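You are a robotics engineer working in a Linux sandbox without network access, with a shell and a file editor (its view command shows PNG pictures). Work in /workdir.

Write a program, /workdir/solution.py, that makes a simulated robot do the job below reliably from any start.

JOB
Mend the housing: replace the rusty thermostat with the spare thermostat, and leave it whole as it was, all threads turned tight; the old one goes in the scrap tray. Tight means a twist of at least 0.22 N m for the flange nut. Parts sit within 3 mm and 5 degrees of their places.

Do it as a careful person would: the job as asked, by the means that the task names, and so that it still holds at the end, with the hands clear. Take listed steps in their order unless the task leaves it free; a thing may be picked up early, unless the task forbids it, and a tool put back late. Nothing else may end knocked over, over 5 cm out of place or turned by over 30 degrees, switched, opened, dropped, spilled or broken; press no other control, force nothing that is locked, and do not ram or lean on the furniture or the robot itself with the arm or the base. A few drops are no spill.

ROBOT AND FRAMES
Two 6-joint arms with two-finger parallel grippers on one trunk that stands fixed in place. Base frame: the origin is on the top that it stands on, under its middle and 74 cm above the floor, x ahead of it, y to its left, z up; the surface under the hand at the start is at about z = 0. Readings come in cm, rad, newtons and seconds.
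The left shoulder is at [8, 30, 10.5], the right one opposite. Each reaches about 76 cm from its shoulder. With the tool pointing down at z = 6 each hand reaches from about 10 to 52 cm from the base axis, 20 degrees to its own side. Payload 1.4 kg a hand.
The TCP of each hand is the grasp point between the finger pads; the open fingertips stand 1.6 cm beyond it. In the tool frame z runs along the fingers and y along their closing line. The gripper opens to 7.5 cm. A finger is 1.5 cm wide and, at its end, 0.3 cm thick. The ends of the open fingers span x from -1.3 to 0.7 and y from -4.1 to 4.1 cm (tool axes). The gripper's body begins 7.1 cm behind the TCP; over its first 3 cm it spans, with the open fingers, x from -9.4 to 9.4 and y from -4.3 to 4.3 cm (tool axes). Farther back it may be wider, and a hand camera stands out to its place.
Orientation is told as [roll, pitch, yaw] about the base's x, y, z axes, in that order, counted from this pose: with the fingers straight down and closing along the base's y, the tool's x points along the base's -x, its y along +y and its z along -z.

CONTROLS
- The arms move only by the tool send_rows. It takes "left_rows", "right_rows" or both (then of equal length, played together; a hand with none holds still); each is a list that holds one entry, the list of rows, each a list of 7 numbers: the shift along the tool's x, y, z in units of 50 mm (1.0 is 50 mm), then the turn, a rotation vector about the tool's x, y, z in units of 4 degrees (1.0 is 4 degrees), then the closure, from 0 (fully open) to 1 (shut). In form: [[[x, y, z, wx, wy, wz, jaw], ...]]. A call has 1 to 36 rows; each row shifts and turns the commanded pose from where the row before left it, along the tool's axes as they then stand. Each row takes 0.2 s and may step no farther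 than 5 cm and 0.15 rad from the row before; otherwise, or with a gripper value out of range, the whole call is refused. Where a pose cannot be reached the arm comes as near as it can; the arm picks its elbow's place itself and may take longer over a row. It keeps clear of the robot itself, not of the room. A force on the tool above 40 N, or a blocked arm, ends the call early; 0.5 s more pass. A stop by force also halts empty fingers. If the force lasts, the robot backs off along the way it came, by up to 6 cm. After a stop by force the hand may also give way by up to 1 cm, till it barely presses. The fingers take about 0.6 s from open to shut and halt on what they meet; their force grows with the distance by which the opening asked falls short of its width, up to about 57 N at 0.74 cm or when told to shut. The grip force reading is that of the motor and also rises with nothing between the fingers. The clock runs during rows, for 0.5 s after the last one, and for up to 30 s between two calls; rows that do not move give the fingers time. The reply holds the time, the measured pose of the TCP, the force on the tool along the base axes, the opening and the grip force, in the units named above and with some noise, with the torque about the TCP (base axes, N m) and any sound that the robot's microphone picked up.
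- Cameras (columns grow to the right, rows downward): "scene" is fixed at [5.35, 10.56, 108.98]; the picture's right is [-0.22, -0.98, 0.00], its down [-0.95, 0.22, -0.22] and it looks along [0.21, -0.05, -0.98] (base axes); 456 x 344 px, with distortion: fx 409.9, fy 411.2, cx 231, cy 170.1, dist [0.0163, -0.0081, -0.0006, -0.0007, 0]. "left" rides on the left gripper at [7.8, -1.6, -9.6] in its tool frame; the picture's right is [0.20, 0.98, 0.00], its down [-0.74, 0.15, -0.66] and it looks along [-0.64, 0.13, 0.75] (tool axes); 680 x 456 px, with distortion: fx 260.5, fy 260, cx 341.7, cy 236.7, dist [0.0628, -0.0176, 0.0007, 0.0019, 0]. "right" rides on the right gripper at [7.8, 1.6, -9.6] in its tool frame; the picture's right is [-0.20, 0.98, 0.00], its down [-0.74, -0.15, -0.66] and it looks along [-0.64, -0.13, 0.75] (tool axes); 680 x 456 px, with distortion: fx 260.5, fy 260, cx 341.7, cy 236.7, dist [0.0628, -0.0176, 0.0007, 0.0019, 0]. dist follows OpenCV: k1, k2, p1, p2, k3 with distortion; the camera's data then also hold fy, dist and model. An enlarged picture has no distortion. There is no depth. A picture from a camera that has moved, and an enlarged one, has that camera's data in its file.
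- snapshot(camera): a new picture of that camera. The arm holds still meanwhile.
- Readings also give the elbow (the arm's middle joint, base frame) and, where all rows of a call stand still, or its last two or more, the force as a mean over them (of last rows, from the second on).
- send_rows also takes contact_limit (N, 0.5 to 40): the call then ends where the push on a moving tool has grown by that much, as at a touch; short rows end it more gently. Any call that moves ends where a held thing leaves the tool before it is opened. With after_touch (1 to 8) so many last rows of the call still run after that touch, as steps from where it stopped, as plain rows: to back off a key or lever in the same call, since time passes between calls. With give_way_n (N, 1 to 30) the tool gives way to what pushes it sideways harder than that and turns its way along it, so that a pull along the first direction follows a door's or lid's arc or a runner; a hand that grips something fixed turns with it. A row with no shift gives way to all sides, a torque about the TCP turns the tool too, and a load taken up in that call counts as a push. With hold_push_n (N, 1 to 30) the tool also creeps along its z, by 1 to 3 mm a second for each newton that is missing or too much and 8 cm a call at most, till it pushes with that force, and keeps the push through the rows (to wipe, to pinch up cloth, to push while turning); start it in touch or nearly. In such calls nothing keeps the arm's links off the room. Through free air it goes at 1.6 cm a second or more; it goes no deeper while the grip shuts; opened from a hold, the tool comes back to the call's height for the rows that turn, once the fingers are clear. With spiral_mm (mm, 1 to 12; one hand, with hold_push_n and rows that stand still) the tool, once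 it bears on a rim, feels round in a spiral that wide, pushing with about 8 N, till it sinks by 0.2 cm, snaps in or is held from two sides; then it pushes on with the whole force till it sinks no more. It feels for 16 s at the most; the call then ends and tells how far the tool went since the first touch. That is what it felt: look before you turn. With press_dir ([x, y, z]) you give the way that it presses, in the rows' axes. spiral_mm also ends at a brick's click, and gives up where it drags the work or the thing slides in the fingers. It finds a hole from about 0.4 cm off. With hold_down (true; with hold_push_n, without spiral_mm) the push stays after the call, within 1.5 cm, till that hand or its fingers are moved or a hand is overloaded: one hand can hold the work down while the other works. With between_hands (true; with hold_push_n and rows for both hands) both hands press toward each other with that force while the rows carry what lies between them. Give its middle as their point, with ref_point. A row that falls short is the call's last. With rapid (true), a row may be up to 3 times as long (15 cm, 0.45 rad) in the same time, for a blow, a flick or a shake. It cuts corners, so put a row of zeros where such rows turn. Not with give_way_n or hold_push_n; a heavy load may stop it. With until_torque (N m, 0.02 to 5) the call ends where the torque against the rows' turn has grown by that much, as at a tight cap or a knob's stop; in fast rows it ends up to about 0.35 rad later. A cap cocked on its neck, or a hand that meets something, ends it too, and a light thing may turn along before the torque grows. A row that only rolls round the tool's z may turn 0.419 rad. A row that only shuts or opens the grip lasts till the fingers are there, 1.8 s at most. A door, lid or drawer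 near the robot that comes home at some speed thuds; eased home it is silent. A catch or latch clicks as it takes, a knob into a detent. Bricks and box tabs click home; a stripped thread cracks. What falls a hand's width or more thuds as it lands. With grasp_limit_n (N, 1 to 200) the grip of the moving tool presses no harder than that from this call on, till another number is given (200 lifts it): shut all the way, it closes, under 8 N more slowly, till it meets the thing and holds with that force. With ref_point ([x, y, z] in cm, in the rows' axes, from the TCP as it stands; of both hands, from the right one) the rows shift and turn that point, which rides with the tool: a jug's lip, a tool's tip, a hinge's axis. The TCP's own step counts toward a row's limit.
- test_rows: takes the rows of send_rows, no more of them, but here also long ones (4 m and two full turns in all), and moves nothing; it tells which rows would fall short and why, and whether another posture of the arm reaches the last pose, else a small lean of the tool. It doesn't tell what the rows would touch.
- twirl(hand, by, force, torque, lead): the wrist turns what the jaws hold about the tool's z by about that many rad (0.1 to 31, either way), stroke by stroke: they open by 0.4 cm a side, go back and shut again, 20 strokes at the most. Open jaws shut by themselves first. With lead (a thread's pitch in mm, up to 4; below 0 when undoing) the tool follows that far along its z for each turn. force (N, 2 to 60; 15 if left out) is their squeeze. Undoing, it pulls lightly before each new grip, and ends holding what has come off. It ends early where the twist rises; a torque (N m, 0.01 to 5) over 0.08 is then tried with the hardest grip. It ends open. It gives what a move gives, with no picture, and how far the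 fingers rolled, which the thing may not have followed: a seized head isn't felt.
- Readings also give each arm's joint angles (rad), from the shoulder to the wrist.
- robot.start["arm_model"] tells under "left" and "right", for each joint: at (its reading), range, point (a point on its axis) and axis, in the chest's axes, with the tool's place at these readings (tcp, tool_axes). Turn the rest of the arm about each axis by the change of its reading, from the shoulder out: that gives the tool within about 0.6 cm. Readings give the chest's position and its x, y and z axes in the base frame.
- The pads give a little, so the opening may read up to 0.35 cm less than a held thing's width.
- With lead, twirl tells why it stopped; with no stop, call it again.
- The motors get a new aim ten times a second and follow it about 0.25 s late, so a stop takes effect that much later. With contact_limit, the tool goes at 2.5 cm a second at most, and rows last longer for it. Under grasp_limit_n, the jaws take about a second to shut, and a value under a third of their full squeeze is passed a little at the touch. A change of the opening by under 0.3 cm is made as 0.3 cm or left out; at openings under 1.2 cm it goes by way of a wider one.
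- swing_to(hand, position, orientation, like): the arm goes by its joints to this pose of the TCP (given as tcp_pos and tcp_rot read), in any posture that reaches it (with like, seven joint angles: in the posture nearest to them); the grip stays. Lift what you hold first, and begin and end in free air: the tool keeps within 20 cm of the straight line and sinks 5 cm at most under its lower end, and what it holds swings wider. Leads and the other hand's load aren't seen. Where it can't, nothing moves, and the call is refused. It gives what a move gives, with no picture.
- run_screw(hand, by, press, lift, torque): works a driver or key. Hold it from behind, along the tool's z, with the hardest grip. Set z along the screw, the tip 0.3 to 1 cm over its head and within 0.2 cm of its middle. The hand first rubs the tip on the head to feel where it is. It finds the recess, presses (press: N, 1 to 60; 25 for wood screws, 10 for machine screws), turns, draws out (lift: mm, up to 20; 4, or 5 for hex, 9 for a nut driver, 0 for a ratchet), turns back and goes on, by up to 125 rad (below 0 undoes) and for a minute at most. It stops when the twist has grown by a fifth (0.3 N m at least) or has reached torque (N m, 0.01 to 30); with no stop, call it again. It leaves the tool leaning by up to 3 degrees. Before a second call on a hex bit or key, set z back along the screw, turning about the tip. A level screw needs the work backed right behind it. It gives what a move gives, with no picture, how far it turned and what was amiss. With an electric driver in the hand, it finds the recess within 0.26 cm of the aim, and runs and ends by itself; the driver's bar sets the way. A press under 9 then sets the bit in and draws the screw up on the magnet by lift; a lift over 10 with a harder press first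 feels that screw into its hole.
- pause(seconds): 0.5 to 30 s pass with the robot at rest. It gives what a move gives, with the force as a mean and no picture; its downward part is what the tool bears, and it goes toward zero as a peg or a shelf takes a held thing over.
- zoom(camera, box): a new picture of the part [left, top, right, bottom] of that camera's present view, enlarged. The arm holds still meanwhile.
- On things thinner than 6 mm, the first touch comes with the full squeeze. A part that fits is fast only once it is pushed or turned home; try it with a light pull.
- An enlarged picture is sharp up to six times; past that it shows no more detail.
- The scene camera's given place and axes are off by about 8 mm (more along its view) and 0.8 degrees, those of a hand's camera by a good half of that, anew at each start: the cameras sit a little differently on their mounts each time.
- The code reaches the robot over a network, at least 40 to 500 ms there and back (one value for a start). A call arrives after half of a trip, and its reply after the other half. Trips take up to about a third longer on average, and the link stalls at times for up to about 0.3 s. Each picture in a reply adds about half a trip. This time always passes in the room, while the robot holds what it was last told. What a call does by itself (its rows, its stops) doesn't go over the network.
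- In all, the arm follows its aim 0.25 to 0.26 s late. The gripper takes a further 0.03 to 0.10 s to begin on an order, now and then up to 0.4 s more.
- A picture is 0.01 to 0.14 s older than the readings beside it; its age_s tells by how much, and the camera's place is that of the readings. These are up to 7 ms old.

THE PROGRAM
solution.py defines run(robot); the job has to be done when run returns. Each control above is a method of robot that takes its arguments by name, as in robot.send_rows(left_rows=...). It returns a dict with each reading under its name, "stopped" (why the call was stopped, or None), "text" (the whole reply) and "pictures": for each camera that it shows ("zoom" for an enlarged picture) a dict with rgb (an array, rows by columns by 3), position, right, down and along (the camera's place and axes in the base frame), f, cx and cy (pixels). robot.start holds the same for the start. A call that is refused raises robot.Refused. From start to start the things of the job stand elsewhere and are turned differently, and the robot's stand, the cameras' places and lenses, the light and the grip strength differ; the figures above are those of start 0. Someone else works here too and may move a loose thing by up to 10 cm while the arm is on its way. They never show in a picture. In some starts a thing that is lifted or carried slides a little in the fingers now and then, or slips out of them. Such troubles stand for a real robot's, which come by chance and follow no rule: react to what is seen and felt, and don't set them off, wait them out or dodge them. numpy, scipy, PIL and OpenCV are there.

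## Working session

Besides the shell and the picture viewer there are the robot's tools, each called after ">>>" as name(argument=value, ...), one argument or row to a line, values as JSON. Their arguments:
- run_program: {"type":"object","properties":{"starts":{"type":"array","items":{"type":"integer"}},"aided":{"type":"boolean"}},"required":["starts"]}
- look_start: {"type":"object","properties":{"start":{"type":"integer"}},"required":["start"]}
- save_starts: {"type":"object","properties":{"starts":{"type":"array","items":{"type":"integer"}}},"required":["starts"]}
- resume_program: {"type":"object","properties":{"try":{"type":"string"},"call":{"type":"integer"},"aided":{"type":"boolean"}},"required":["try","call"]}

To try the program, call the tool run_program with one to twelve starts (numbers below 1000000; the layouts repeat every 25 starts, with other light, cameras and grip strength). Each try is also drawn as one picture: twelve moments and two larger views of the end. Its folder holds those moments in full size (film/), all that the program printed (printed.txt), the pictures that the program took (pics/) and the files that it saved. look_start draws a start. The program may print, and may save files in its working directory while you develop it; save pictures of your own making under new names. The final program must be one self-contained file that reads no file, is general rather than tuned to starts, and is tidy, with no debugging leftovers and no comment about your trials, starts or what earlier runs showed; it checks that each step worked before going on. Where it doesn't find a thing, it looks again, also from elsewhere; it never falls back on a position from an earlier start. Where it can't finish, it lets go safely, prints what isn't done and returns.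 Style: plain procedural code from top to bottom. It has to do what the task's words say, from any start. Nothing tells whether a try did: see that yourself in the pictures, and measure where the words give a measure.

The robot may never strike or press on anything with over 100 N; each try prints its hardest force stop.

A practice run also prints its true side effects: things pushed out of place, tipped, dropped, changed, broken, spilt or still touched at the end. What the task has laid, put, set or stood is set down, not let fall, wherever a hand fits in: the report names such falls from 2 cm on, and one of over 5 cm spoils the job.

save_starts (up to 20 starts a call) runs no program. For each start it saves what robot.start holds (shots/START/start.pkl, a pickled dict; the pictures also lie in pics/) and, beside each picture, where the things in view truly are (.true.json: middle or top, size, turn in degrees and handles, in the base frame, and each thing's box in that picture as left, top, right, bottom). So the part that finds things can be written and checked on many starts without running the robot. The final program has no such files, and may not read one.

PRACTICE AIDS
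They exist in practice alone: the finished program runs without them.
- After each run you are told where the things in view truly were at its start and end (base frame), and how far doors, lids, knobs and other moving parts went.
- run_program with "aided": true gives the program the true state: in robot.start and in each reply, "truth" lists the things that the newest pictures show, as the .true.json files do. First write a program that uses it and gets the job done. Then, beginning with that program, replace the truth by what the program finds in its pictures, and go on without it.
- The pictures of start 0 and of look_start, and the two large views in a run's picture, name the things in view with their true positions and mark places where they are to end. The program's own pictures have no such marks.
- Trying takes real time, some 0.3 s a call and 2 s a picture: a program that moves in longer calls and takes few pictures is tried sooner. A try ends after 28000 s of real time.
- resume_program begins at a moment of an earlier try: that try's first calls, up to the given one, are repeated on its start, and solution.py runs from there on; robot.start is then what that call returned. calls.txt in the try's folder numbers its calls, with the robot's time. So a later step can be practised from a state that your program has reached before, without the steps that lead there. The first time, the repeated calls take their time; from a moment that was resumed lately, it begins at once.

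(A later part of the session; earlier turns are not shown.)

```bash
cd /workdir && sed -n 1,520p solution.py
```

```text
"""Replace the thermostat of a bolted housing with two arms and their hand cameras.

Lengths are in cm. Poses are 4 x 4 matrices. Things are found by fitting the edges of
simple solid models to pictures; the housing serves as the landmark from which the
true pose of each hand is measured.
"""
from itertools import product

import cv2
import numpy as np
from scipy.spatial import ConvexHull
from scipy.spatial.transform import Rotation

inv = np.linalg.inv
norm = np.linalg.norm
EYE = np.eye(4)
UP = np.array([0., 0., 1.])
TOOL_DOWN = np.diag([-1., 1., -1.])


# ---------------------------------------------------------------- poses

def frame(place=(0, 0, 0), axes=None, yaw=0.):
    pose = np.eye(4)
    pose[:3, :3] = Rotation.from_euler('z', yaw, degrees=True).as_matrix() if axes is None else axes
    pose[:3, 3] = place
    return pose


def twist(x):
    return frame(x[:3], Rotation.from_rotvec(x[3:]).as_matrix())


def untwist(pose):
    return np.r_[pose[:3, 3], Rotation.from_matrix(pose[:3, :3]).as_rotvec()]


def apply(pose, points):
    return np.asarray(points, float) @ pose[:3, :3].T + pose[:3, 3]


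def spread(x, y, z, rx, ry, rz):
    """Standard deviations of a pose, given in cm and degrees."""
    return np.maximum(np.r_[x, y, z, np.radians([rx, ry, rz])], 1e-4)


def wrap(angle, period=360.):
    return (angle + period / 2) % period - period / 2


def heading(vector):
    return float(np.degrees(np.arctan2(vector[1], vector[0])))


def level(angle):
    """The level unit vector with this heading."""
    return np.array([np.cos(np.radians(angle)), np.sin(np.radians(angle)), 0.])


def yaw_of(pose):
    return heading(pose[:3, 0])


def tilt_of(pose):
    return float(np.degrees(np.arccos(np.clip(pose[2, 2], -1, 1))))


# ---------------------------------------------------------------- solids

def lathe(profile, x=0., y=0., sides=32, phase=0.):
    a = np.radians(phase) + np.arange(sides) * 2 * np.pi / sides
    return np.vstack([np.c_[x + r * np.cos(a), y + r * np.sin(a), np.full(sides, z)] for r, z in profile])


def prism(polygon, z0, z1):
    return np.array([[x, y, z] for z in (z0, z1) for x, y in polygon], float)


def block(x0, x1, y0, y1, z0, z1):
    return prism([(x0, y0), (x1, y0), (x1, y1), (x0, y1)], z0, z1)


def hoop(x, z, lean, radius):
    """A circle round (x, 0, z) whose axis leans from z toward x."""
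    axes = Rotation.from_euler('y', lean, degrees=True).as_matrix()
    return apply(frame((x, 0, z), axes), lathe([(radius, 0)], sides=24))


def solid(points, colour, show='all'):
    """A convex solid. show: 'all' edges, its 'outline' only, or 'none' (it only hides others)."""
    hull = ConvexHull(points)
    planes = hull.equations
    edges = np.array([[*np.delete(hull.simplices[i], k), i, j]
                      for i, others in enumerate(hull.neighbors) for k, j in enumerate(others)
                      if j > i and planes[i, :3] @ planes[j, :3] < 1 - 1e-6])
    faces = planes[edges[:, 2:]]
    middle = (points.max(0) + points.min(0)) / 2
    return dict(points=points, edges=edges[:, :2], faces=faces, colour=colour, show=show,
                sharp=((faces[:, 0, :3] * faces[:, 1, :3]).sum(1) < .88) & (show == 'all'),
                planes=np.unique(planes.round(6), axis=0), middle=middle,
                radius=norm(points - middle, axis=1).max() + .1)


def circle(radius, z, facing=1):
    """A round edge that hides nothing, such as the rim of a hole, seen from above (1) or below (-1)."""
    index = np.arange(32)
    return dict(points=lathe([(radius, z + .01 * facing)]), edges=np.c_[index, np.roll(index, 1)],
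                faces=np.tile([0, 0, facing, -z * facing], (32, 2, 1)), sharp=np.ones(32, bool),
                show='all', planes=None, colour=None)


def entry(body, origin, rays, grow=0.):
    """At which multiple of each ray it enters the solid; infinite where it misses."""
    depth = np.full(len(rays), np.inf)
    to = body['middle'] - origin
    near = np.flatnonzero(to @ to - (rays @ to) ** 2 / (rays * rays).sum(1) < body['radius'] ** 2)
    if len(near):
        normals = body['planes'][:, :3]
        slope = rays[near] @ normals.T
        slope[np.abs(slope) < 1e-9] = 1e-9
        t = -(normals @ origin + body['planes'][:, 3] - grow) / slope
        first, last = np.where(slope < 0, t, -np.inf).max(1), np.where(slope > 0, t, np.inf).min(1)
        depth[near] = np.where((first < last) & (last > 0), first, np.inf)
    return depth


# ---------------------------------------------------------------- the things of the job

STUD_Y = 4.3            # the two studs, either side of the housing's axis
DECK_Z = 6.6            # top of the housing
STUD_TOP = 8.9
GASKET_THICK = .3
FLANGE_THICK = .9
NUT_SEAT = DECK_Z + GASKET_THICK + FLANGE_THICK
THERMOSTAT_SEAT = 3.47
REST_TOP = 1.2
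TRAY_FLOOR = .4
CLUTTER_HEIGHT = 3.8    # the holder and the tools on the bench are lower
NUTS = ('right nut', 'left nut')
TIP = 1.6               # fingertips beyond the TCP


def flange(thick, colour):
    """The lozenge shape that gasket and elbow share."""
    bodies = [solid(lathe([(3.4, 0), (3.4, thick)]), colour)]
    for side in (1, -1):
        web = [(x * s, y * side) for x, y in ((2.27, 2.43), (1.06, 4.6)) for s in (1, -1)]
        bodies.append(solid(lathe([(1.25, 0), (1.25, thick)], 0, side * STUD_Y, 24), colour))
        bodies.append(solid(prism(web, 0, thick), colour))
    return bodies


def housing_model():
    bodies = [solid(block(-5.98, 5.98, -7.99, 7.99, 0, .76), 'blue'),
              solid(lathe([(3.4, .7), (3.4, DECK_Z)]), 'dark', 'outline'),
              solid(np.vstack([hoop(x, 3.2, 90, 1.3) for x in (3, 7.5)]), 'dark')]
    for x, y, phase in ((4.8, 6.8, 22), (4.8, -6.8, 56), (-4.8, 6.8, 4), (-4.8, -6.8, 38)):
        bodies.append(solid(lathe([(.73, .8), (.73, 1.28)], x, y, 6, phase), 'steel'))
    for side in (1, -1):
        ear = [(x * s, y * side) for x, y in ((2.27, 2.43), (.85, 5.0), (.01, 5.4)) for s in (1, -1)]
        bodies.append(solid(prism(ear, .7, DECK_Z), 'dark', 'none'))
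        bodies.append(solid(lathe([(.39, DECK_Z), (.39, 8.65), (.3, STUD_TOP)], 0, side * STUD_Y, 20), 'steel'))
    return bodies


def elbow_model():
    bodies = flange(FLANGE_THICK, 'steel')
    bodies.append(solid(lathe([(2.7, .8), (2.7, 2.6), (2.5, 3.3), (1.7, 4.0)]), 'steel'))
    path = [(0, 3.8, 0), (0, 4.07, 0), (.11, 4.59, 24), (.43, 5.02, 48), (.89, 5.29, 72.5), (5.09, 6.61, 72.5)]
    for a, b in zip(path, path[1:]):
        bodies.append(solid(np.vstack([hoop(*a, 1.5), hoop(*b, 1.5)]), 'steel', 'outline'))
    bodies.append(solid(np.vstack([hoop(4.71, 6.49, 72.5, 1.66), hoop(*path[-1], 1.66)]), 'steel'))
    return bodies


def thermostat_model(metal, boss):
    """It stands on its foot; the bridge that it is held by runs along x."""
    return [solid(lathe([(1.73, 3), (1.5, 3.29)]), boss, 'none'), circle(1.76, 3), circle(1.51, 3.29),
            solid(np.vstack([block(-2.07, 2.07, -.5, .5, 3.03, 3.04), block(-.91, .91, -.5, .5, 4.86, 4.87)]), metal),
            solid(lathe([(.31, 4.87), (.31, 4.97)], sides=16), boss, 'outline'),
            solid(lathe([(2.7, 2.85), (2.7, 3)]), metal, 'outline'),
            solid(lathe([(1.3, 0), (1.3, 3)]), metal, 'none'),
            solid(lathe([(1.58, .61), (1.58, .76)]), metal, 'outline')]


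def surface_points(model):
    """Points about half a centimetre apart on the edges of a model."""
    points = np.vstack([np.linspace(a, b, int(norm(b - a) / .5) + 2) for body in model
                        for a, b in body['points'][body['edges']]])
    return points[np.unique((points / .3).round(), axis=0, return_index=True)[1]]


def finger_model(width):
    tip = [(.7, 0, TIP), (.7, .266, TIP), (-.563, .2, TIP), (-.563, 0, TIP)]
    knee = [(.66, 0, -1.155), (.7, .744, -1.155), (-2.655, .5, -1.155), (-2.655, 0, -1.155)]
    root = [(.66, .3, -5.4), (.737, 2.475, -5.4), (-6.99, 2.116, -5.4), (-6.99, .407, -5.4)]
    return [solid((np.array(piece) + [0, width / 2 + .02, 0]) * [1, side, 1], 'dark', 'outline')
            for side in (1, -1) for piece in (tip + knee, knee + root)]


HOUSING = housing_model()
ELBOW = elbow_model()
GASKET = flange(GASKET_THICK, 'green') + [circle(2.4, GASKET_THICK)]
GASKET += [solid(block(x, x + 2.3, -1.085, 1.085, 0, GASKET_THICK), 'green') for x in (-5.4, 3.1)]
REST = [solid(block(-2.5, 2.5, y, y + 1, 0, REST_TOP), 'wood') for y in (-3.4, 2.4)]
REST += [solid(block(-.8, .8, -2.4, 2.4, 0, .3), 'wood')]
TRAY = [solid(np.vstack([lathe([(.52, 0), (.6, 2.15)], x, y, 12) for x in (-5.89, 5.89) for y in (-4.4, 4.4)]),
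              'red', 'outline')]
NUT = [solid(lathe([(.85, 0), (.85, .15)], sides=24), 'brass'),
       solid(lathe([(.752, .1), (.752, .78)], sides=6), 'brass'), circle(.44, .78), circle(.49, 0, facing=-1)]
PALM = [solid(block(-9.4, 1.2, -7, 7, -9, TIP - 6.9), 'dark', 'none')]


# ---------------------------------------------------------------- fitting models to pictures

def camera_pose(picture):
    axes = Rotation.from_matrix(np.c_[picture['right'], picture['down'], picture['along']])
    return frame(picture['position'], axes.as_matrix())


def project(view, points):
    return points[..., :2] / points[..., 2:] * view['f'] + [view['cx'], view['cy']]


def sample(image, pixels):
    shape = pixels.shape[:-1]
    flat = pixels.reshape(len(pixels), -1, 2).astype('f4')
    values = cv2.remap(image, flat, None, cv2.INTER_LINEAR, borderMode=cv2.BORDER_REPLICATE)
    return values.reshape(shape + image.shape[2:])


def edge_maps(view):
    """Colour gradients and, for eight edge directions, the nearest edge pixel."""
    if 'gradient' not in view:
        image = cv2.GaussianBlur(np.sqrt(view['rgb'].astype('f4') / 255), (0, 0), 1.)
        gx, gy = cv2.Sobel(image, -1, 1, 0) / 8, cv2.Sobel(image, -1, 0, 1) / 8
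        floor = max(.006, 3.2 * float(np.median(np.abs(gx).max(2))))
        edges = cv2.Canny((gx * 1e4).astype('i2'), (gy * 1e4).astype('i2'), floor * 1e4, floor * 1.6e4,
                          L2gradient=True) > 0
        angle = np.degrees(np.arctan2(2 * (gx * gy).sum(2), (gx * gx - gy * gy).sum(2))) / 2
        nearest = np.full((8, *edges.shape, 2), -1e3, 'f4')
        for k in range(8):
            chosen = edges & (np.abs(wrap(angle - 22.5 * k, 180)) < 19)
            if chosen.any():
                labels = cv2.distanceTransformWithLabels((~chosen).astype('u1'), cv2.DIST_L2, 3,
                                                         labelType=cv2.DIST_LABEL_PIXEL)[1]
                nearest[k] = np.argwhere(chosen)[:, ::-1][labels - 1]
        view.update(gradient=np.dstack([gx, gy]), nearest=nearest, floor=floor)
    return view


def outline(view, parts, others=(), gap=5., border=4):
    """Points on the visible edges of the parts, and the edges' directions, in the camera's frame.

    parts and others are lists of (model, pose in the camera's frame); others only hide.
    The points lie gap pixels apart, and border pixels inside the picture.
    """
    rows = [np.zeros((0, 8))]
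    for i, (model, pose) in enumerate(parts):
        eye = np.r_[inv(pose)[:3, 3], 1]
        for j, body in enumerate(model):
            if body['show'] == 'none':
                continue
            front = body['faces'] @ eye > 0
            ends = apply(pose, body['points'])[body['edges']]
            ends = ends[((front[:, 0] != front[:, 1]) | front[:, 0] & body['sharp']) & (ends[..., 2] > 1).all(1)]
            if len(ends):
                length = norm(np.diff(project(view, ends), axis=1)[:, 0], axis=1)
                total = np.cumsum(length)
                at = np.arange(gap / 2, total[-1], gap)
                k = np.searchsorted(total, at)
                along = ends[k, 1] - ends[k, 0]
                share = .03 + .94 * (total[k] - at) / length[k]
                rows.append(np.c_[ends[k, 0] + along * share[:, None], along, np.tile([i, j], (len(k), 1))])
    rows = np.vstack(rows)
    pixels = project(view, rows[:, :3])
    rows = rows[(pixels > border).all(1) & (pixels < np.array(view['rgb'].shape[1::-1]) - 1 - border).all(1)]
    for i, (model, pose) in enumerate([*parts, *others]):
        eye = inv(pose)[:3, 3]
        for j, body in enumerate(model):
            if body['planes'] is None:
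                continue
            rays = rows[:, :3] @ pose[:3, :3]
            hidden = entry(body, eye, rays, -.004) < 1
            own = rows[:, 6] == i
            close = np.flatnonzero(own & ~hidden & (norm(eye + rays - body['middle'], axis=1) < body['radius']))
            hidden[close] = (np.c_[eye + rays[close], np.ones(len(close))] @ body['planes'].T).max(1) < .004
            rows = rows[~hidden | own & (rows[:, 7] == j)]
    return rows[:, :3], rows[:, 3:6]


def edge_normals(view, points, directions):
    along = project(view, points + 1e-3 * directions) - project(view, points)
    return np.c_[-along[:, 1], along[:, 0]] / (norm(along, axis=1)[:, None] + 1e-12)


def edge_offsets(view, pixels, normals, reach):
    """How far along each normal the picture's edge lies, and how clear it is (0 to 1)."""
    steps = np.arange(-reach - .5, reach + .6, .5)
    tangents = np.c_[normals[:, 1], -normals[:, 0]]
    line = pixels[:, None] + normals[:, None] * steps[None, :, None]
    slope = np.mean([np.concatenate([sample(view['gradient'][..., c:c + 3], line + k * tangents[:, None])
                                     for c in (0, 3)], 2) for k in (-1.5, 0, 1.5)], 0)
    across, along = (norm(slope[..., :3] * d[:, None, :1] + slope[..., 3:] * d[:, None, 1:], axis=2)
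                     for d in (normals, tangents))
    middle = across[:, 1:-1]
    peak = (middle >= across[:, :-2]) & (middle > across[:, 2:]) & (middle > 2 * along[:, 1:-1])
    merit = (peak & (middle > view['floor'])) * np.minimum(middle, .05) ** .7
    merit = merit * np.exp(-1.6 * (steps[1:-1] / reach) ** 2)
    i, k = np.arange(len(pixels)), merit.argmax(1) + 1
    bend = np.minimum(across[i, k - 1] - 2 * across[i, k] + across[i, k + 1], -1e-9)
    offsets = steps[k] + np.clip(.25 * (across[i, k - 1] - across[i, k + 1]) / bend, -.5, .5)
    return offsets, (merit.max(1) > 0) * np.minimum(across[i, k] / .025, 1)


def edge_samples(shots, pose, count):
    """For each shot: its view, the camera from the group's frame, and edge points and normals."""
    found = []
    for view, camera, parts, others in shots:
        seen = inv(camera) @ pose
        points, directions = outline(edge_maps(view), [(m, seen @ p) for m, p in parts],
                                     [(m, inv(camera) @ p) for m, p in others], 4.)
        keep = np.linspace(0, len(points) - 1, min(len(points), count // len(shots))).astype(int)
        if len(keep):
            found.append((view, seen, apply(inv(seen), points[keep]),
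                          edge_normals(view, points[keep], directions[keep])))
    return found


def pixel_slopes(view, seen, moved, normals):
    """Pixels of group points, and how they shift along the normals with the group's twist."""
    points = apply(seen, moved)
    points[..., 2] = np.maximum(points[..., 2], 1)
    depth = points[..., 2:]
    away = -(normals * points[..., :2]).sum(-1, keepdims=True) / depth
    slope = np.concatenate([np.broadcast_to(normals, moved[..., :2].shape), away], -1) * view['f'] / depth
    slope = slope @ seen[:3, :3]
    return project(view, points), np.concatenate([slope, np.cross(moved, slope)], -1)


def search(shots, pose, sigma, starts):
    """Slide many random guesses onto the nearest edges; return the best few distinct twists."""
    samples = edge_samples(shots, pose, 260)
    count = sum(len(points) for _, _, points, _ in samples)
    if count < 12:
        return [np.zeros(6)]
    x = np.random.default_rng(0).normal(size=(starts, 6)) * sigma * np.linspace(0, 1.5, starts)[:, None] ** .5
    span = np.sqrt(np.mean(np.concatenate([
        ((pixel_slopes(view, seen, points, normals)[1] * sigma) ** 2).sum(1)
        for view, seen, points, normals in samples])))
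    for reach in np.geomspace(np.clip(span / 2, 3, 25), 1.5, 14):
        turns = Rotation.from_rotvec(x[:, 3:]).as_matrix()
        matrix, vector, merit = np.diag(sigma ** -2.)[None], -x / sigma ** 2, 0
        for view, seen, points, normals in samples:
            pixels, slopes = pixel_slopes(view, seen, points @ turns.transpose(0, 2, 1) + x[:, None, :3], normals)
            at = np.clip(pixels.round().astype(int), 0, np.array(view['rgb'].shape[1::-1]) - 1)
            bins = np.round(np.degrees(np.arctan2(normals[:, 1], normals[:, 0])) / 22.5).astype(int) % 8
            miss = view['nearest'][bins[None], at[..., 1], at[..., 0]] - pixels
            weight = 1 / (1 + (miss ** 2).sum(2) / reach ** 2 / 2) ** 2
            weighted = slopes.transpose(0, 2, 1) * (weight * 150 / count / reach ** 2)[:, None]
            matrix = matrix + weighted @ slopes
            vector = vector + (weighted @ (miss * normals).sum(2)[..., None])[..., 0]
            merit = merit + weight.sum(1) / count
        x = x + np.linalg.solve(matrix, vector[..., None])[..., 0]
    order = np.argsort(-merit + .003 * ((x / sigma) ** 2).sum(1))
    best = [order[0]]
    for k in order[1:]:
        if len(best) < 3 and merit[k] > .85 * merit[best[0]] and norm((x[best] - x[k]) / sigma, axis=1).min() > .5:
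            best.append(k)
    return x[best]


def refine(shots, pose, sigma, x):
    """Fit to a fraction of a pixel; return the twist and the share of the edges that match."""
    match = 0.
    for reach in (4., 2.5, 2.):
        samples = edge_samples(shots, pose @ twist(x), 1200)
        if sum(len(points) for _, _, points, _ in samples) < 12:
            return x, 0.
        slopes, offsets, clear = [], [], []
        for view, seen, points, normals in samples:
            pixels, slope = pixel_slopes(view, seen, points, normals)
            offset, weight = edge_offsets(view, pixels, normals, reach)
            slopes.append(slope), offsets.append(offset), clear.append(weight)
        slopes, offsets, clear = map(np.concatenate, (slopes, offsets, clear))
        step = np.zeros(6)
        for _ in range(4):
            miss = offsets - slopes @ step
            weighted = slopes.T * (clear / (1 + (3 * miss / reach) ** 2) * .3)
            step = np.linalg.solve(weighted @ slopes + np.diag(sigma ** -2.), weighted @ offsets - x / sigma ** 2)
        x = untwist(twist(x) @ twist(step))
        match = float(np.mean((clear > 0) * (.5 + .5 * clear) * np.exp(-(miss / 1.3) ** 2)))
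    return x, match


def fit(shots, pose, sigma, starts=60):
    """Fit the pose of a rigid group of parts, and tell how well it matches (0 to 1).

    Each shot is (view, camera pose, parts, others): the parts' poses are in the group's frame,
    all other poses in one common frame. sigma is the doubt about the pose in its own axes.
    """
    results = [refine(shots, pose, sigma, x) for x in search(shots, pose, sigma, starts)]
    x, match = max(results, key=lambda r: r[1] - .002 * ((r[0] / sigma) ** 2).sum())
    return pose @ twist(x), match


# ---------------------------------------------------------------- the arms and their errors

JOINTS = [0, 1, 3, 4, 5, 6]
FULL_WIDTH = 7.5
LEAST_BEND = np.radians(22)     # an arm is never stretched straighter than this
PLAY = np.radians(.14)      # slack of the shoulder's upright joint, to either side
LAG = np.radians([.22, .2, .18, .18, .15, .18])     # how far friction and slack hold each joint back
# Doubt about the terms of a hand's error: joint offsets, slack, tool, base, and what comes and goes.
PASSING_DOUBT = np.radians([.08, .04, .05, .15, .1, .07])
ERROR_DOUBT = np.r_[np.radians([.8, 1, 1, 1.7, 1.7, 3.2, .05]), spread(.15, .15, .15, .3, .3, .3),
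                    spread(1.5, 1.5, .3, .5, .5, 3), PASSING_DOUBT]

link = {}       # the robot, and the hand that is at work
hands = {}      # name: what is known of that hand
things = {}     # name: model, pose, and what carries it


class Trouble(Exception):
    """A step can't be done."""


class Mishap(Trouble):
    """A step went wrong and may be tried again."""


def shoulder(hand):
    return apply(hand['chest'], hand['points'][0])


def forward(hand, q):
    """The tool's pose at these joint angles, and its Jacobian."""
    pose, points, axes = hand['chest'], [], []
    for axis, point, angle in zip(hand['axes'], hand['points'], q - hand['zero']):
        points.append(apply(pose, point))
        axes.append(pose[:3, :3] @ axis)
        turn = cv2.Rodrigues(axis * angle)[0]
        pose = pose @ frame(point - turn @ point, turn)
    pose = pose @ hand['tool']
    return pose, np.vstack([np.cross(axes, pose[:3, 3] - points).T, np.transpose(axes)])


def gap_between(pose, target):
    """The shift and turn from one pose to another, along the base's axes."""
    return np.r_[target[:3, 3] - pose[:3, 3], cv2.Rodrigues(target[:3, :3] @ pose[:3, :3].T)[0][:, 0]]


def shifted(pose, gap):
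    return frame(pose[:3, 3] + gap[:3], cv2.Rodrigues(gap[3:])[0] @ pose[:3, :3])


def joints_for(hand, target, q=None):
    """Joint angles for this pose of the tool, whether or not they lie within the joints' ranges."""
    if q is None:
        azimuth = heading(target[:3, 3] - shoulder(hand))
        swing, roll = np.radians([azimuth, wrap(heading(-target[:3, 0]) - azimuth)]) * np.sign(hand['axes'][[0, 5], 2])
        q = np.r_[swing, 0, 1.7, 1.3, 1.57, roll]
    scale = np.array([1, 1, 1, 20, 20, 20])
    for _ in range(25):
        pose, jacobian = forward(hand, q)
        gap, jacobian = gap_between(pose, target) * scale, jacobian * scale[:, None]
        if norm(gap) < .003:
            return q
        step = np.linalg.solve(jacobian.T @ jacobian + .1 * np.eye(6), jacobian.T @ gap)
        q = q + step * min(1, .4 / np.abs(step).max())
    return np.full(6, 9.)


def joint_margin(hand, q):
    return float(np.degrees(np.minimum(q - hand['ranges'][:, 0], hand['ranges'][:, 1] - q).min()))


def error_terms(hand, q, slack=0.):
    """How each term of the error model shifts and turns the tool."""
    pose, jacobian = forward(hand, q)
    base = np.eye(6)
    base[:3, 3:] = np.cross(np.eye(3), pose[:3, 3] - shoulder(hand)).T
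    return np.hstack([jacobian, jacobian[:, :1] * slack, np.kron(np.eye(2), pose[:3, :3]), base, jacobian])


def reading_for(hand, target):
    """The reading at which the tool truly has this pose, and the joint angles there."""
    read, q = shifted(target, gap_between(hand['pose'], hand['read'])), None
    for _ in range(2):
        q = joints_for(hand, read, q)
        error = error_terms(hand, q) @ hand['error']
        read = frame(target[:3, 3] - error[:3], cv2.Rodrigues(-error[3:])[0] @ target[:3, :3])
    return read, q


def set_reading(hand, read, q=None):
    """Take in the tool's read pose and work out its true one."""
    q = hand['q'] if q is None else q
    exact = joints_for(hand, read, q)
    q = exact if np.abs(exact - q).max() < .5 else q
    hand['slack'] = float(np.clip(hand['slack'] + (q[0] - hand['q'][0]) / PLAY, -1, 1))
    hand['travel'] += norm(q - hand['q'])
    hand.update(read=read, q=q, pose=shifted(read, error_terms(hand, q, hand['slack']) @ hand['error']))


def age_error(hand):
    """Forget the passing part of the error, the more the farther the arm has moved."""
    keep = np.r_[np.ones(len(ERROR_DOUBT) - 6), np.full(6, .9 * np.exp(-hand['travel'] / .5))]
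    hand['error'] = hand['error'] * keep
    hand['doubt'] = hand['doubt'] * np.outer(keep, keep) + np.diag((1 - keep ** 2) * ERROR_DOUBT ** 2)
    hand['travel'] = 0.
    set_reading(hand, hand['read'])


def learn_error(hand, true):
    """Update the error model with a measured pose of the tool (a Kalman step)."""
    terms = error_terms(hand, hand['q'], hand['slack'])
    gain = hand['doubt'] @ terms.T @ inv(terms @ hand['doubt'] @ terms.T
                                         + np.diag(spread(.01, .01, .01, .07, .07, .07) ** 2))
    hand['error'] = hand['error'] + gain @ (gap_between(hand['read'], true) - terms @ hand['error'])
```

```bash
cd /workdir && sed -n 520,930p solution.py
```

```text
    hand['error'] = hand['error'] + gain @ (gap_between(hand['read'], true) - terms @ hand['error'])
    hand['doubt'] = hand['doubt'] - gain @ terms @ hand['doubt']
    set_reading(hand, hand['read'])


def pose_doubt(hand):
    """Standard deviations of the tool's true pose, along its own axes."""
    terms = np.kron(np.eye(2), hand['pose'][:3, :3].T) @ error_terms(hand, hand['q'])
    return np.sqrt(np.diag(terms @ hand['doubt'] @ terms.T))


def read_pose(reply, name):
    return frame(reply[name + '_tcp_pos'], Rotation.from_euler('xyz', reply[name + '_tcp_rot']).as_matrix() @ TOOL_DOWN)


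def new_hand(name, start):
    model, lens = start['arm_model'][name], start['pictures'][name]
    axes, points, zero, ranges = (np.array(model[key], float)[JOINTS] for key in ('axis', 'point', 'at', 'range'))
    upper_arm, forearm = np.diff(points[1:4], axis=0)
    ranges[2, 0] = zero[2] - np.arccos(upper_arm @ forearm / norm(upper_arm) / norm(forearm)) + LEAST_BEND
    mount = inv(read_pose(start, name)) @ camera_pose(lens)
    error = np.zeros(len(ERROR_DOUBT))
    error[6] = -PLAY
    return dict(name=name, chest=frame(start['chest position'], np.transpose(start['chest axes'])),
                axes=axes / norm(axes, axis=1)[:, None], points=points, zero=zero, ranges=ranges,
                tool=frame(model['tcp'], Rotation.from_matrix(np.transpose(model['tool_axes'])).as_matrix()),
                q=zero, error=error, doubt=np.diag(ERROR_DOUBT ** 2), slack=0., travel=0.,
                lens=lens, given_mount=mount, mount=mount, jaw=0., aim=read_pose(start, name),
                drag=np.zeros(6), sag=np.zeros(6))


def take_in(reply):
    for name, hand in hands.items():
        set_reading(hand, read_pose(reply, name), np.array(reply[name + '_joint angles'])[JOINTS])
        hand.update(width=reply[name + '_width'], force=np.array(reply[name + '_contact_force']),
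                    torque=np.array(reply[name + '_torque']))
    return reply


def pose_of(name):
    """The pose of a hand or a thing; what is held or stacked moves with its carrier."""
    if name in hands:
        return hands[name]['pose']
    return EYE if name is None else pose_of(things[name]['on']) @ things[name]['pose']


def placed(name):
    """Whether it is known where a thing is."""
    return name not in things or not things[name]['lost'] and placed(things[name]['on'])


def is_part(name):
    """Whether a thing belongs on the housing, and so gets carried about."""
    return 'seat' in things[name]


def put(name, pose, on=None):
    """Note a thing's pose in the base frame, and what carries it."""
    things[name].update(pose=inv(pose_of(on)) @ pose, on=on, lost=False)


def height_of(name):
    return pose_of(name)[2, 3]


def heights_of(name, pose):
    """The heights of a thing's lowest and highest points at this pose."""
    heights = apply(pose, things[name]['points'])[:, 2]
    return heights.min(), heights.max()


def tool_pose(place, yaw, tilt=0., toward=0.):
    """The tool pointing down, its camera opposite the heading yaw, leaning by tilt toward a heading."""
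    lean = cv2.Rodrigues(np.cross(level(toward), UP) * np.radians(tilt))[0]
    return frame(place, lean @ frame(yaw=yaw)[:3, :3] @ TOOL_DOWN)


def raised(pose, height):
    return frame((0, 0, height)) @ pose


def miss(pose, target):
    """How far apart two poses of the tool are; a degree counts as 0.6 mm."""
    gap = gap_between(pose, target)
    return norm(gap[:3]) + 3.5 * norm(gap[3:])


# ---------------------------------------------------------------- moving

def send(hand, rows, **options):
    """Play rows and keep track of the commanded pose; tell whether they ran without the stop that was asked for."""
    for first in range(0, len(rows), 36):
        chunk = np.array(rows[first:first + 36], float)
        reply = take_in(link['robot'].send_rows(**{hand['name'] + '_rows': [chunk.tolist()]}, **options))
        hand['jaw'] = chunk[-1, 6]
        for row in chunk:
            hand['aim'] = hand['aim'] @ twist(np.r_[row[:3] * 5, np.radians(row[3:6] * 4)])
        if reply['stopped']:
            hand['aim'] = hand['read']
            if 'until_torque' not in options:
                raise Mishap(f"the {hand['name']} hand was stopped: {reply['stopped']}")
            return False
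    return True


def rows_between(pose, target, jaw):
    """Rows that lead straight from one commanded pose to another."""
    shift, rotation = np.split(untwist(inv(pose) @ target), 2)
    count = int(max(1, np.ceil(norm(shift) / 3), np.ceil(norm(rotation) / .147)))
    return [[*(cv2.Rodrigues(-rotation * k / count)[0] @ shift / count / 5), *np.degrees(rotation / count) / 4, jaw]
            for k in range(count)]


def jaw_rows(width):
    return [[0, 0, 0, 0, 0, 0, max(1 - width / FULL_WIDTH, 0)]]


def set_jaws(hand, width, force=200):
    send(hand, jaw_rows(width) * (1 if width else 2), grasp_limit_n=force)


def true_joints(hand):
    return hand['q'] + np.r_[hand['error'][6] * hand['slack'], np.zeros(5)]


def aim_for(hand, pose, before):
    """What to command for a true pose, aiming off for friction and sag, and the joint angles there."""
    read, q = reading_for(hand, pose)
    if joint_margin(hand, q) < -18:
        raise Mishap(f"the {hand['name']} hand can't reach that far")
    hand['drag'] = np.where(np.abs(q - before) > 7e-4, np.sign(q - before) * LAG, hand['drag'])
    return shifted(read, forward(hand, q)[1] @ (hand['drag'] + hand['sag'])), q


def follow(hand, path, width=None, **options):
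    """Go through these true poses; first set the jaws, if a width is given."""
    rows = [] if width is None else jaw_rows(width)
    jaw, aim, q = rows[0][6] if rows else hand['jaw'], hand['aim'], true_joints(hand)
    for pose in path:
        ahead, q = aim_for(hand, pose, q)
        rows += rows_between(aim, ahead, jaw)
        aim = ahead
    return send(hand, rows, **options)


def step_to(hand, pose):
    """Go to a near pose by the joints. Rows add up small errors in the commanded pose; this clears them."""
    aim, q = aim_for(hand, pose, true_joints(hand))
    if joint_margin(hand, joints_for(hand, aim, q)) < 1:
        return follow(hand, line(hand['pose'], pose, 1.))
    try:
        reply = take_in(link['robot'].swing_to(
            hand=hand['name'], position=aim[:3, 3].tolist(), like=np.insert(q, 2, 0).tolist(),
            orientation=Rotation.from_matrix(aim[:3, :3] @ TOOL_DOWN).as_euler('xyz').tolist()))
    except link['robot'].Refused:
        return follow(hand, line(hand['pose'], pose, 1.))
    hand['aim'] = hand['read'] if reply['stopped'] else aim
    if reply['stopped']:
        raise Mishap(f"the {hand['name']} hand was stopped: {reply['stopped']}")


def note_sag(hand, target, share=1.):
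    """In free air, what the joints fall short by is added to their aims, up to a bound."""
    short = reading_for(hand, target)[1] - true_joints(hand)
    hand['sag'] = np.clip(hand['sag'] + share * np.clip(short, -.012, .012), -.025, .025)


def line(pose, target, step):
    gap = gap_between(pose, target)
    count = int(max(1, np.ceil(norm(gap[:3]) / step), np.ceil(norm(gap[3:]) / .13)))
    return [shifted(pose, gap * k / count) for k in range(1, count + 1)]


def trim(hand, target, within):
    """Correct the hand's pose in free air until it is within so much of the target."""
    sag = hand['sag']
    for _ in range(6):
        if miss(hand['pose'], target) < within:
            break
        note_sag(hand, target, .7)
        step_to(hand, target)
    if miss(hand['pose'], target) > within + .15:       # something is in the way
        hand['sag'] = sag


def move(hand, target, within=.3, step=1.):
    """Go straight to a nearby pose."""
    follow(hand, line(hand['pose'], target, step))
    trim(hand, target, within)


# ---------------------------------------------------------------- finding a way

POST = lathe([(3.5, z) for z in range(0, 60, 2)], sides=12)
COLUMN = lathe([(5.5, z) for z in range(-10, 16, 2)], sides=16)     # round each shoulder
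BODY = [solid(block(-9.4, 9.4, -4.3, 4.3, -11.5, -7.1), 'dark'),
        solid(block(-9.4, 2, -7.5, 7.5, -20, -8.5), 'dark')]


def reach_to_spare(hand, pose):
    """How many degrees the joints have left at this pose; below zero it is out of reach."""
    return joint_margin(hand, reading_for(hand, pose)[1])


def load_of(hand):
    return next((name for name, thing in things.items() if thing['on'] == hand['name']), None)


def obstacles(*skip):
    """Points on all that stands in the hands' way."""
    return np.vstack([POST] + [COLUMN + shoulder(hand) for hand in hands.values()]
                     + [apply(pose_of(name), thing['points']) for name, thing in things.items()
                        if placed(name) and thing['on'] not in hands and name not in skip])


def room(solids, pose, points):
    """The gap between these solids at this pose and the nearest of the points."""
    local = apply(inv(pose), points)
    gap = 6.
    for body in solids:
        near = local[norm(local - body['middle'], axis=1) < body['radius'] + gap]
        if len(near):
            gap = min(gap, (near @ body['planes'][:, :3].T + body['planes'][:, 3]).max(1).min())
    return gap


def aloft(hand, pose, height):
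    """The pose raised to a height, leaning outward as far as the wrist needs."""
    place = np.r_[pose[:2, 3], max(height, pose[2, 3])]
    outward = np.cross(level(heading(place - shoulder(hand))), UP)
    for tilt in np.radians(np.arange(0, 50, 4)):
        leaning = frame(place, cv2.Rodrigues(outward * tilt)[0] @ pose[:3, :3])
        if reach_to_spare(hand, leaning) > 1:
            return leaning
    return frame(place, pose[:3, :3])


def round_shoulder(hand, bearing, distance, height, yaw):
    """A pose of the hand at this bearing and distance from its shoulder."""
    return aloft(hand, tool_pose(shoulder(hand) * [1, 1, 0] + distance * level(bearing), yaw), height)


def route(hand, target, height, detour):
    """Up, across at this height and down again, in short steps of the joints; None if out of reach.

    On a detour the hand turns pointing down, well away from its shoulder.
    """
    poses = [aloft(hand, hand['pose'], z) for z in np.arange(height, hand['pose'][2, 3], -3)[::-1]]
    for end in (hand['pose'], target) if detour else ():
        poses.append(round_shoulder(hand, heading(end[:3, 3] - shoulder(hand)), 23, 16.5, heading(-end[:3, 0])))
    poses += [aloft(hand, target, z) for z in np.arange(height, target[2, 3], -3)]
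    corners = [true_joints(hand)] + [reading_for(hand, pose)[1] for pose in poses + [target]]
    if min(joint_margin(hand, q) for q in corners[1:]) < -1:
        return None
    path = []
    for a, b in zip(corners, corners[1:]):
        gap = gap_between(forward(hand, a)[0], forward(hand, b)[0])
        count = int(max(1, np.ceil(norm(gap[:3]) / 2.4), np.ceil(max(norm(gap[3:]), np.abs(b - a).max()) / .125)))
        for q in np.linspace(a, b, count + 1)[1:]:
            path.append(shifted(forward(hand, q)[0], error_terms(hand, q) @ hand['error']))
    return path[:-1] + [target]


def clear_way(hand, target):
    """The lowest way to a pose that keeps the gripper and its load clear of everything.

    It aims at a gap of 1.5 cm, except near its ends, where the hand has to come closer.
    """
    load, solids, points = load_of(hand), BODY + finger_model(hand['width']), obstacles()
    if load:
        solids = solids + [solid(apply(things[load]['pose'], things[load]['points']), None)]
    corners = np.vstack([body['points'] for body in solids])
    best, way = -np.inf, None
    for detour, height in product((False, True), range(0, 28, 2)):
        path = route(hand, target, height, detour)
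        if path is None:
            continue
        poses = [hand['pose']] + [step for a, b in zip([hand['pose']] + path, path) for step in line(a, b, 1.3)]
        gaps = np.array([[room(solids, pose, points), apply(pose, corners)[:, 2].min() - CLUTTER_HEIGHT]
                         for pose in poses])
        places = np.array([pose[:2, 3] for pose in poses])
        near_ends = [gaps[k] - .3 + norm(places - places[k], axis=1)[:, None] * [.3, 1.5] for k in (0, -1)]
        margin = (gaps - np.minimum(np.min(near_ends, 0), 1.5)).min()
        if margin > best:
            best, way = margin, path
        if best > (-.5 if detour else 0):
            break
    if best < -1:
        raise Mishap(f"the {hand['name']} hand has no clear way")
    return way


def go_home(hand):
    outward = 20 * np.sign(shoulder(hand)[1])
    follow(hand, clear_way(hand, round_shoulder(hand, outward, 22, 16.5, outward)))


def travel(hand, target, within=.3):
    """Go to a pose, once the other hand is out of the way."""
    if link['working'] not in (None, hand['name']):
        go_home(hands[link['working']])
    link['working'] = hand['name']
    follow(hand, clear_way(hand, target))
    step_to(hand, target)
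    trim(hand, target, within)


# ---------------------------------------------------------------- looking

def enlarge(hand, box):
    view = link['robot'].zoom(camera=hand['name'], box=[float(b) for b in box])['pictures']['zoom']
    set_reading(hand, camera_pose(view) @ inv(hand['given_mount']))
    return view


def look(hand, centre, radius):
    """An enlarged picture of what lies within radius of this point."""
    lens = hand['lens']
    size = np.array(lens['rgb'].shape[1::-1])
    point = apply(inv(hand['pose'] @ hand['mount']), centre)
    half = np.minimum(lens['f'] * radius / max(point[2], 3) * size / size[1], size / 2)
    middle = np.clip(project(lens, point), half, size - half)
    return enlarge(hand, [*(middle - half), *(middle + half)])


def gripper(hand):
    return [(PALM, hand['pose']), (finger_model(hand['width']), hand['pose'])]


def hiding(names):
    """The grippers and all known things but these, as models with their poses."""
    return ([part for hand in hands.values() for part in gripper(hand)]
            + [(things[name]['model'], pose_of(name)) for name in things if placed(name) and name not in names])


def shot(hand, view, names, origin, base=EYE):
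    """What fit needs of one picture: these things as a group with that origin, in the frame base."""
    return (view, inv(base) @ hand['pose'] @ hand['mount'],
            [(things[name]['model'], inv(origin) @ pose_of(name)) for name in names],
            [(model, inv(base) @ pose) for model, pose in hiding(names)])


def calibrate_camera(hand):
    """Find where the camera truly sits from the outlines of the fingers."""
    pivot, shots = frame(hand['given_mount'][:3, 3]), []
    for width, box in ((1.5, (240, 150, 440, 284)), (4.1, (240, 150, 440, 284)), (FULL_WIDTH, (130, 150, 570, 445))):
        set_jaws(hand, width)
        shots.append((enlarge(hand, box), hand['given_mount'],
                      [(finger_model(hand['width']), inv(pivot))], [(PALM, EYE)]))
    pose, match = fit(shots, pivot, spread(.35, .35, .35, .3, .3, .3))
    hand['mount'] = pivot @ inv(pose) @ hand['given_mount']
    return match > .5


def stack():
    """The housing and the parts on it that can't turn."""
    return ['housing'] + [n for n in ('gasket', 'elbow') if things[n]['on'] == 'housing']


def in_view(hand, point):
    seen = apply(inv(hand['pose'] @ hand['mount']), point)
    size = np.array(hand['lens']['rgb'].shape[1::-1])
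    return seen[2] > 3 and (np.abs(project(hand['lens'], seen) / size - .5) < .47).all()


def locate_hand(hand):
    """Measure the hand's true pose against the housing; tell whether that worked."""
    centre = apply(pose_of('housing'), (0, 0, 4))
    if not in_view(hand, centre):
        return False
    view = look(hand, centre, 10)
    age_error(hand)
    least = spread(.15, .15, .15, .5, .5, .5)
    sigma = np.maximum(1.5 * pose_doubt(hand), least)
    pose, found = EYE, False
    for names in [stack()] + [['housing']] * (len(stack()) > 1):    # the parts on it help, but they have some play
        fitted, match = fit([shot(hand, view, names, hand['pose'], hand['pose'])], pose, sigma,
                            100 if sigma[:3].max() > .3 else 25)
        if match > .5:
            pose, found, sigma = fitted, True, least
    if found:
        learn_error(hand, hand['pose'] @ inv(pose))
    return found


def fit_thing(hand, view, name, pose, sigma, axes=None, starts=60):
    """Fit a thing, beginning at a pose; sigma is the doubt about its middle, along its own axes or the given ones."""
    local = inv(pose) @ frame(apply(pose, things[name]['middle']), pose[:3, :3] if axes is None else axes)
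    found, match = fit([shot(hand, view, [name], pose_of(name) @ local)], pose @ local, sigma, starts)
    return found @ inv(local), match


def exposure(hand, view, name, pose):
    """The share of a thing's edges at this pose that lie in the picture, clear of grippers and standing things."""
    camera = inv(hand['pose'] @ hand['mount'])
    own = [(things[name]['model'], camera @ pose)]
    others = [(model, camera @ where) for model, where in hiding([name, load_of(hand)])]
    return len(outline(view, own, others)[0]) / max(len(outline(view, own, border=-np.inf)[0]), 1)


def measure(hand, name, sigma, axes=None):
    """Measure a thing where it is thought to be; tell whether it is there."""
    thing, before = things[name], pose_of(name)
    view = look(hand, apply(before, thing['middle']), thing['radius'] + 1 + 2 * sigma[:2].max())
    pose, match = fit_thing(hand, view, name, before, sigma, axes)
    if match < thing['match']:
        return False
    turn = yaw_of(inv(before) @ pose)
    put(name, pose @ frame(yaw=wrap(turn, thing['period']) - turn), thing['on'])
    return True
```

```bash
cd /workdir && sed -n 930,1160p solution.py
```

```text
# ---------------------------------------------------------------- searching the bench

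CELL = .25
BENCH = np.stack(np.meshgrid(np.arange(6, 50, CELL), np.arange(-56, 56, CELL), [0.], indexing='ij'), -1)[:, :, 0]
# Ranges of log(red / green) and of log(blue / green), counted from the colour of the bench.
COLOURS = dict(bench=(-.13, .13, -.16, .1), blue=(-.6, 0, .17, .8), green=(-.8, -.22, -.45, .05),
               wood=(.22, .6, -.45, -.08), brass=(.15, .7, -1.6, -.35), rust=(.35, .9, -.6, 0),
               red=(.55, 2, -.4, .4), steel=(0, .28, .08, .4), any=(-9, 9, -9, 9))

ORIENTATIONS = Rotation.from_quat(np.random.default_rng(0).normal(size=(900, 4))).as_matrix()

bare = np.zeros(BENCH.shape[:2], bool)      # where the bench was seen to be free


def overview(hand):
    return enlarge(hand, (0, 0, *hand['lens']['rgb'].shape[1::-1]))


def colour_maps(hand, view, pixels, seen):
    """For each colour, which of these pixels show it."""
    rgb = sample(cv2.GaussianBlur(view['rgb'].astype('f4'), (0, 0), .8) + 4, pixels * seen[..., None])
    chroma = np.log(rgb[..., [0, 2]] / rgb[..., 1:2])
    if 'bench colour' not in hand:
        hand['bench colour'] = np.median(chroma[seen], 0)
    u, v = np.moveaxis(chroma - hand['bench colour'], 2, 0)
    return {name: seen & (u > a) & (u < b) & (v > c) & (v < d) for name, (a, b, c, d) in COLOURS.items()}


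def coloured_like(bodies, maps):
    return np.any([maps[body['colour']] for body in bodies if body['colour']], 0).astype('f4')


def from_above(hand, view, height, parts):
    """For each colour, where the picture shows it on a level plane at this height, clear of these parts."""
    camera, cells = hand['pose'] @ hand['mount'], BENCH + height * UP
    points = apply(inv(camera), cells)
    pixels = project(view, np.maximum(points, [-np.inf, -np.inf, .1]))
    seen = (points[..., 2] > 3) & (pixels > 1).all(2) & (pixels < np.array(view['rgb'].shape[1::-1]) - 2).all(2)
    seen &= norm(BENCH - camera[:3, 3] * [1, 1, 0], axis=2) < 48
    for model, pose in parts:
        eye, rays = apply(inv(pose), camera[:3, 3]), (cells[seen] - camera[:3, 3]) @ pose[:3, :3]
        seen[seen] = np.min([entry(body, eye, rays, .15) for body in model if body['planes'] is not None], 0) > 1
    return colour_maps(hand, view, pixels, seen)


def silhouette(outlines, size):
    """A square picture of this size, filled within the hull of each set of pixels."""
    image = np.zeros((size, size), 'u1')
    for pixels in outlines:
        cv2.fillConvexPoly(image, cv2.convexHull((pixels + size // 2).round().astype('i4')), 1)
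    return image


def guesses(hand, view, name, height, fallen=False):
    """Upright poses at this height where the picture shows the colour and shape of a thing's first solid.

    Of a thing that may have fallen, any of its colours will do.
    """
    thing = things[name]
    colour, top = thing['model'][0]['colour'], thing['model'][0]['points'][:, 2].max()
    bodies = [body for body in thing['model'] if body['colour'] == colour and body['points'][:, 2].min() < top]
    if fallen:
        bodies, top = thing['model'], thing['top'] / 2
    maps = from_above(hand, view, height + top, hiding(stack() if name == 'housing' else [name]))
    key, yaws, scores = coloured_like(bodies, maps), range(0, 180, 10), []
    for yaw in yaws:
        inside = silhouette([apply(frame(yaw=yaw), body['points'])[:, 1::-1] / CELL for body in bodies],
                            2 * int(thing['radius'] / CELL) + 13)
        around = cv2.dilate(inside, np.ones((9, 9))) - cv2.dilate(inside, np.ones((3, 3)))
        scores.append((cv2.filter2D(key - maps['bench'], -1, inside.astype('f4'))
                       - cv2.filter2D(key, -1, around.astype('f4')) / 2) / inside.sum())
    best, turns, poses = np.max(scores, 0), np.argmax(scores, 0), []
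    while len(poses) < 3 and best.max() > (0 if fallen else .12):
        cell = np.unravel_index(best.argmax(), best.shape)
        poses.append(frame(BENCH[cell] + height * UP, yaw=yaws[turns[cell]]))
        best[norm(BENCH - BENCH[cell], axis=2) < thing['radius'] + 1] = 0
    return poses


def tumbled(hand, view, name, place):
    """Poses of any orientation, lying near this place, whose silhouettes best cover a thing's colours in a picture."""
    thing, camera, step = things[name], hand['pose'] @ hand['mount'], 5
    pixels = np.dstack(np.meshgrid(*(np.arange(0, n, step) for n in view['rgb'].shape[1::-1])))
    maps = colour_maps(hand, view, pixels, np.ones(pixels.shape[:2], bool))
    key = coloured_like(thing['model'], maps)
    key -= (1 - key) * (.3 + .7 * (maps['bench'] | maps['blue']))
    options = []
    for axes in ORIENTATIONS:
        pose = frame(-axes @ thing['middle'], axes)
        middle = place - heights_of(name, pose)[0] * UP
        seen = inv(camera) @ frame(middle) @ pose
        centre = project(view, apply(seen, thing['middle']))
        outlines = [(project(view, apply(seen, body['points'])) - centre) / step for body in thing['model']]
        shape = silhouette(outlines, 2 * int(min(np.abs(np.vstack(outlines)).max(), 150)) + 3)
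        cover = cv2.filter2D(key, -1, shape.astype('f4'), borderType=cv2.BORDER_CONSTANT)
        pixel = pixels[np.unravel_index(cover.argmax(), cover.shape)]
        ray = camera[:3, :3] @ np.r_[(pixel - [view['cx'], view['cy']]) / view['f'], 1]
        options.append((cover.max() / shape.sum(), cover.max(),
                        frame(camera[:3, 3] + ray * (middle[2] - camera[2, 3]) / ray[2]) @ pose))
    return [pose for share, _, pose in sorted(options, key=lambda option: -option[1])[:24] if share > .15]


def best_pose(hand, view, name, upright, sigma, fallen):
    """A thing's pose in a close picture, or None: about one of these upright poses or, if it has fallen, any other."""
    thing, names = things[name], stack() if name == 'housing' else [name]
    fits = [fit([shot(hand, view, names, pose_of(name))], pose @ frame(yaw=turn), sigma, 100)
            for pose in upright for turn in range(0, thing['period'], thing['stride'])]
    for guess in tumbled(hand, view, name, upright[0][:3, 3]) if fallen else ():
        pose, match = fit_thing(hand, view, name, guess, spread(.3, .3, .4, 10, 10, 10))
        fits.append((pose, match - .04))
    poses = [pose for pose, match in sorted(fits, key=lambda result: -result[1]) if match > thing['match'] + .08]
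    for pose in poses:
        if exposure(hand, view, name, pose) > (.3 if fallen else .55):
            flipped = name == 'gasket' and tilt_of(pose) > 90       # its two faces are alike
            return pose @ frame((0, 0, GASKET_THICK), TOOL_DOWN) if flipped else pose
    if poses and not fallen and not placed(name):
        thing['pose'] = poses[0]        # a glimpse, for the search to come back to


def spot(hand, view, name, fallen=False):
    """Look closely wherever an overview suggests a thing; give its pose, or None."""
    thing = things[name]
    sigma = spread(1.5, 1.5, 1, 2.5, 2.5, 8) if name == 'housing' else spread(.7, .7, .3, 1, 1, 10)
    hints = [guess for height in thing['heights'] for guess in guesses(hand, view, name, height)]
    for guess in guesses(hand, view, name, 0, True) if fallen else ():
        if all(norm((guess - hint)[:2, 3]) > 1.5 for hint in hints):
            hints.append(guess)
    for guess in hints:
        close = look(hand, apply(guess, thing['middle']), thing['radius'] + 2)
        pose = best_pose(hand, close, name, [guess], sigma, fallen)
        if pose is not None:
            return pose


def spot_on_housing(hand, name):
    """Look for a lost thing in its seat, or caught askew above it."""
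    thing = things[name]
    seat = pose_of('housing') @ thing['seat']
    if not placed(name) and in_view(hand, apply(seat, thing['middle'])):
        view = look(hand, apply(seat, thing['middle']), thing['radius'] + max(thing['rise'], 2.5))
        pose = best_pose(hand, view, name, [raised(seat, thing['rise'] * share) for share in (.5, 0, 1)],
                         spread(.3, .3, .5, 7, 7, 10), True)
        if pose is not None:
            put(name, pose, 'housing' if norm((pose - seat)[:2, 3]) < .6 and tilt_of(pose) < 25 else None)


def lookouts(hand):
    """Poses from which the hand's camera covers its side of the bench."""
    inward = -np.sign(shoulder(hand)[1])
    return [round_shoulder(hand, bearing * inward, 22, 18, yaw * inward)
            for bearing, yaw in ((40, 45), (60, 90), (25, -10), (-30, 70))]


def viewpoints(hand, point):
    """Poses from which the hand's camera looks at this point of the bench."""
    offset = point[:2] - shoulder(hand)[:2]
    distance, poses = np.clip(norm(offset) - 4, 20, 30), []
    for aside in (0, 25, -25):
        bearing = heading(offset) + aside
        yaw = heading(offset - (distance - 8) * level(bearing)[:2])
        poses.append(round_shoulder(hand, bearing, distance, 17, yaw))
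    return [pose for pose in poses if reach_to_spare(hand, pose) > 0]


def find_housing(hand):
    """Find the housing, and from it where the hand truly is."""
    near = viewpoints(hand, pose_of('housing')[:3, 3]) if placed('housing') else []
    for pose in near + lookouts(hand):
        travel(hand, pose, 1)
        seen = spot(hand, overview(hand), 'housing')
        if seen is not None:
            if not placed('housing'):
                put('housing', frame(seen[:3, 3] * [1, 1, 0], yaw=yaw_of(seen)))
            learn_error(hand, pose_of('housing') @ inv(seen) @ hand['pose'])
            return
    raise Trouble(f"the {hand['name']} hand can't find the housing")


def look_for(hand, names, fallen=False):
    """Note the bare bench in the hand's view, and those of these things that it shows."""
    view = overview(hand)
    bare[from_above(hand, view, 0, gripper(hand))['bench']] = True
    for name in names:
        pose = None if placed(name) else spot(hand, view, name, fallen)
        if pose is not None:
            put(name, pose)


def find(name):
    """Search for a lost thing, first round its last place and then all over the bench."""
    if placed(name):
        return
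    for _ in range(2):
        last = pose_of(name)
        order = sorted(hands.values(), key=lambda hand: norm(shoulder(hand) - last[:3, 3]))
        tour = [(hand, pose) for hand in order for pose in viewpoints(hand, last[:3, 3]) + lookouts(hand)]
        for hand, pose in tour:
            travel(hand, pose, 1)
            locate_hand(hand)
            if is_part(name) and on_housing(last):
                spot_on_housing(hand, name)
            look_for(hand, [name], is_part(name))
            if is_part(name) and not on_housing(last):
                spot_on_housing(hand, name)
            if placed(name):
                return
    raise Trouble(f"the {name} can't be found")


def survey():
    """Find the housing with both hands, and map the bench."""
    wanted = ('gasket rest', 'spare thermostat', 'tray')
    for hand in hands.values():
        go_home(hand)
        for pose in lookouts(hand):
            if calibrate_camera(hand):
                break
            travel(hand, pose, 1)
    for hand in hands.values():
        find_housing(hand)
        for pose in lookouts(hand):
            travel(hand, pose, 1)
            locate_hand(hand)
            look_for(hand, wanted)
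    for name in wanted:
        find(name)


# ---------------------------------------------------------------- planning a carry
```

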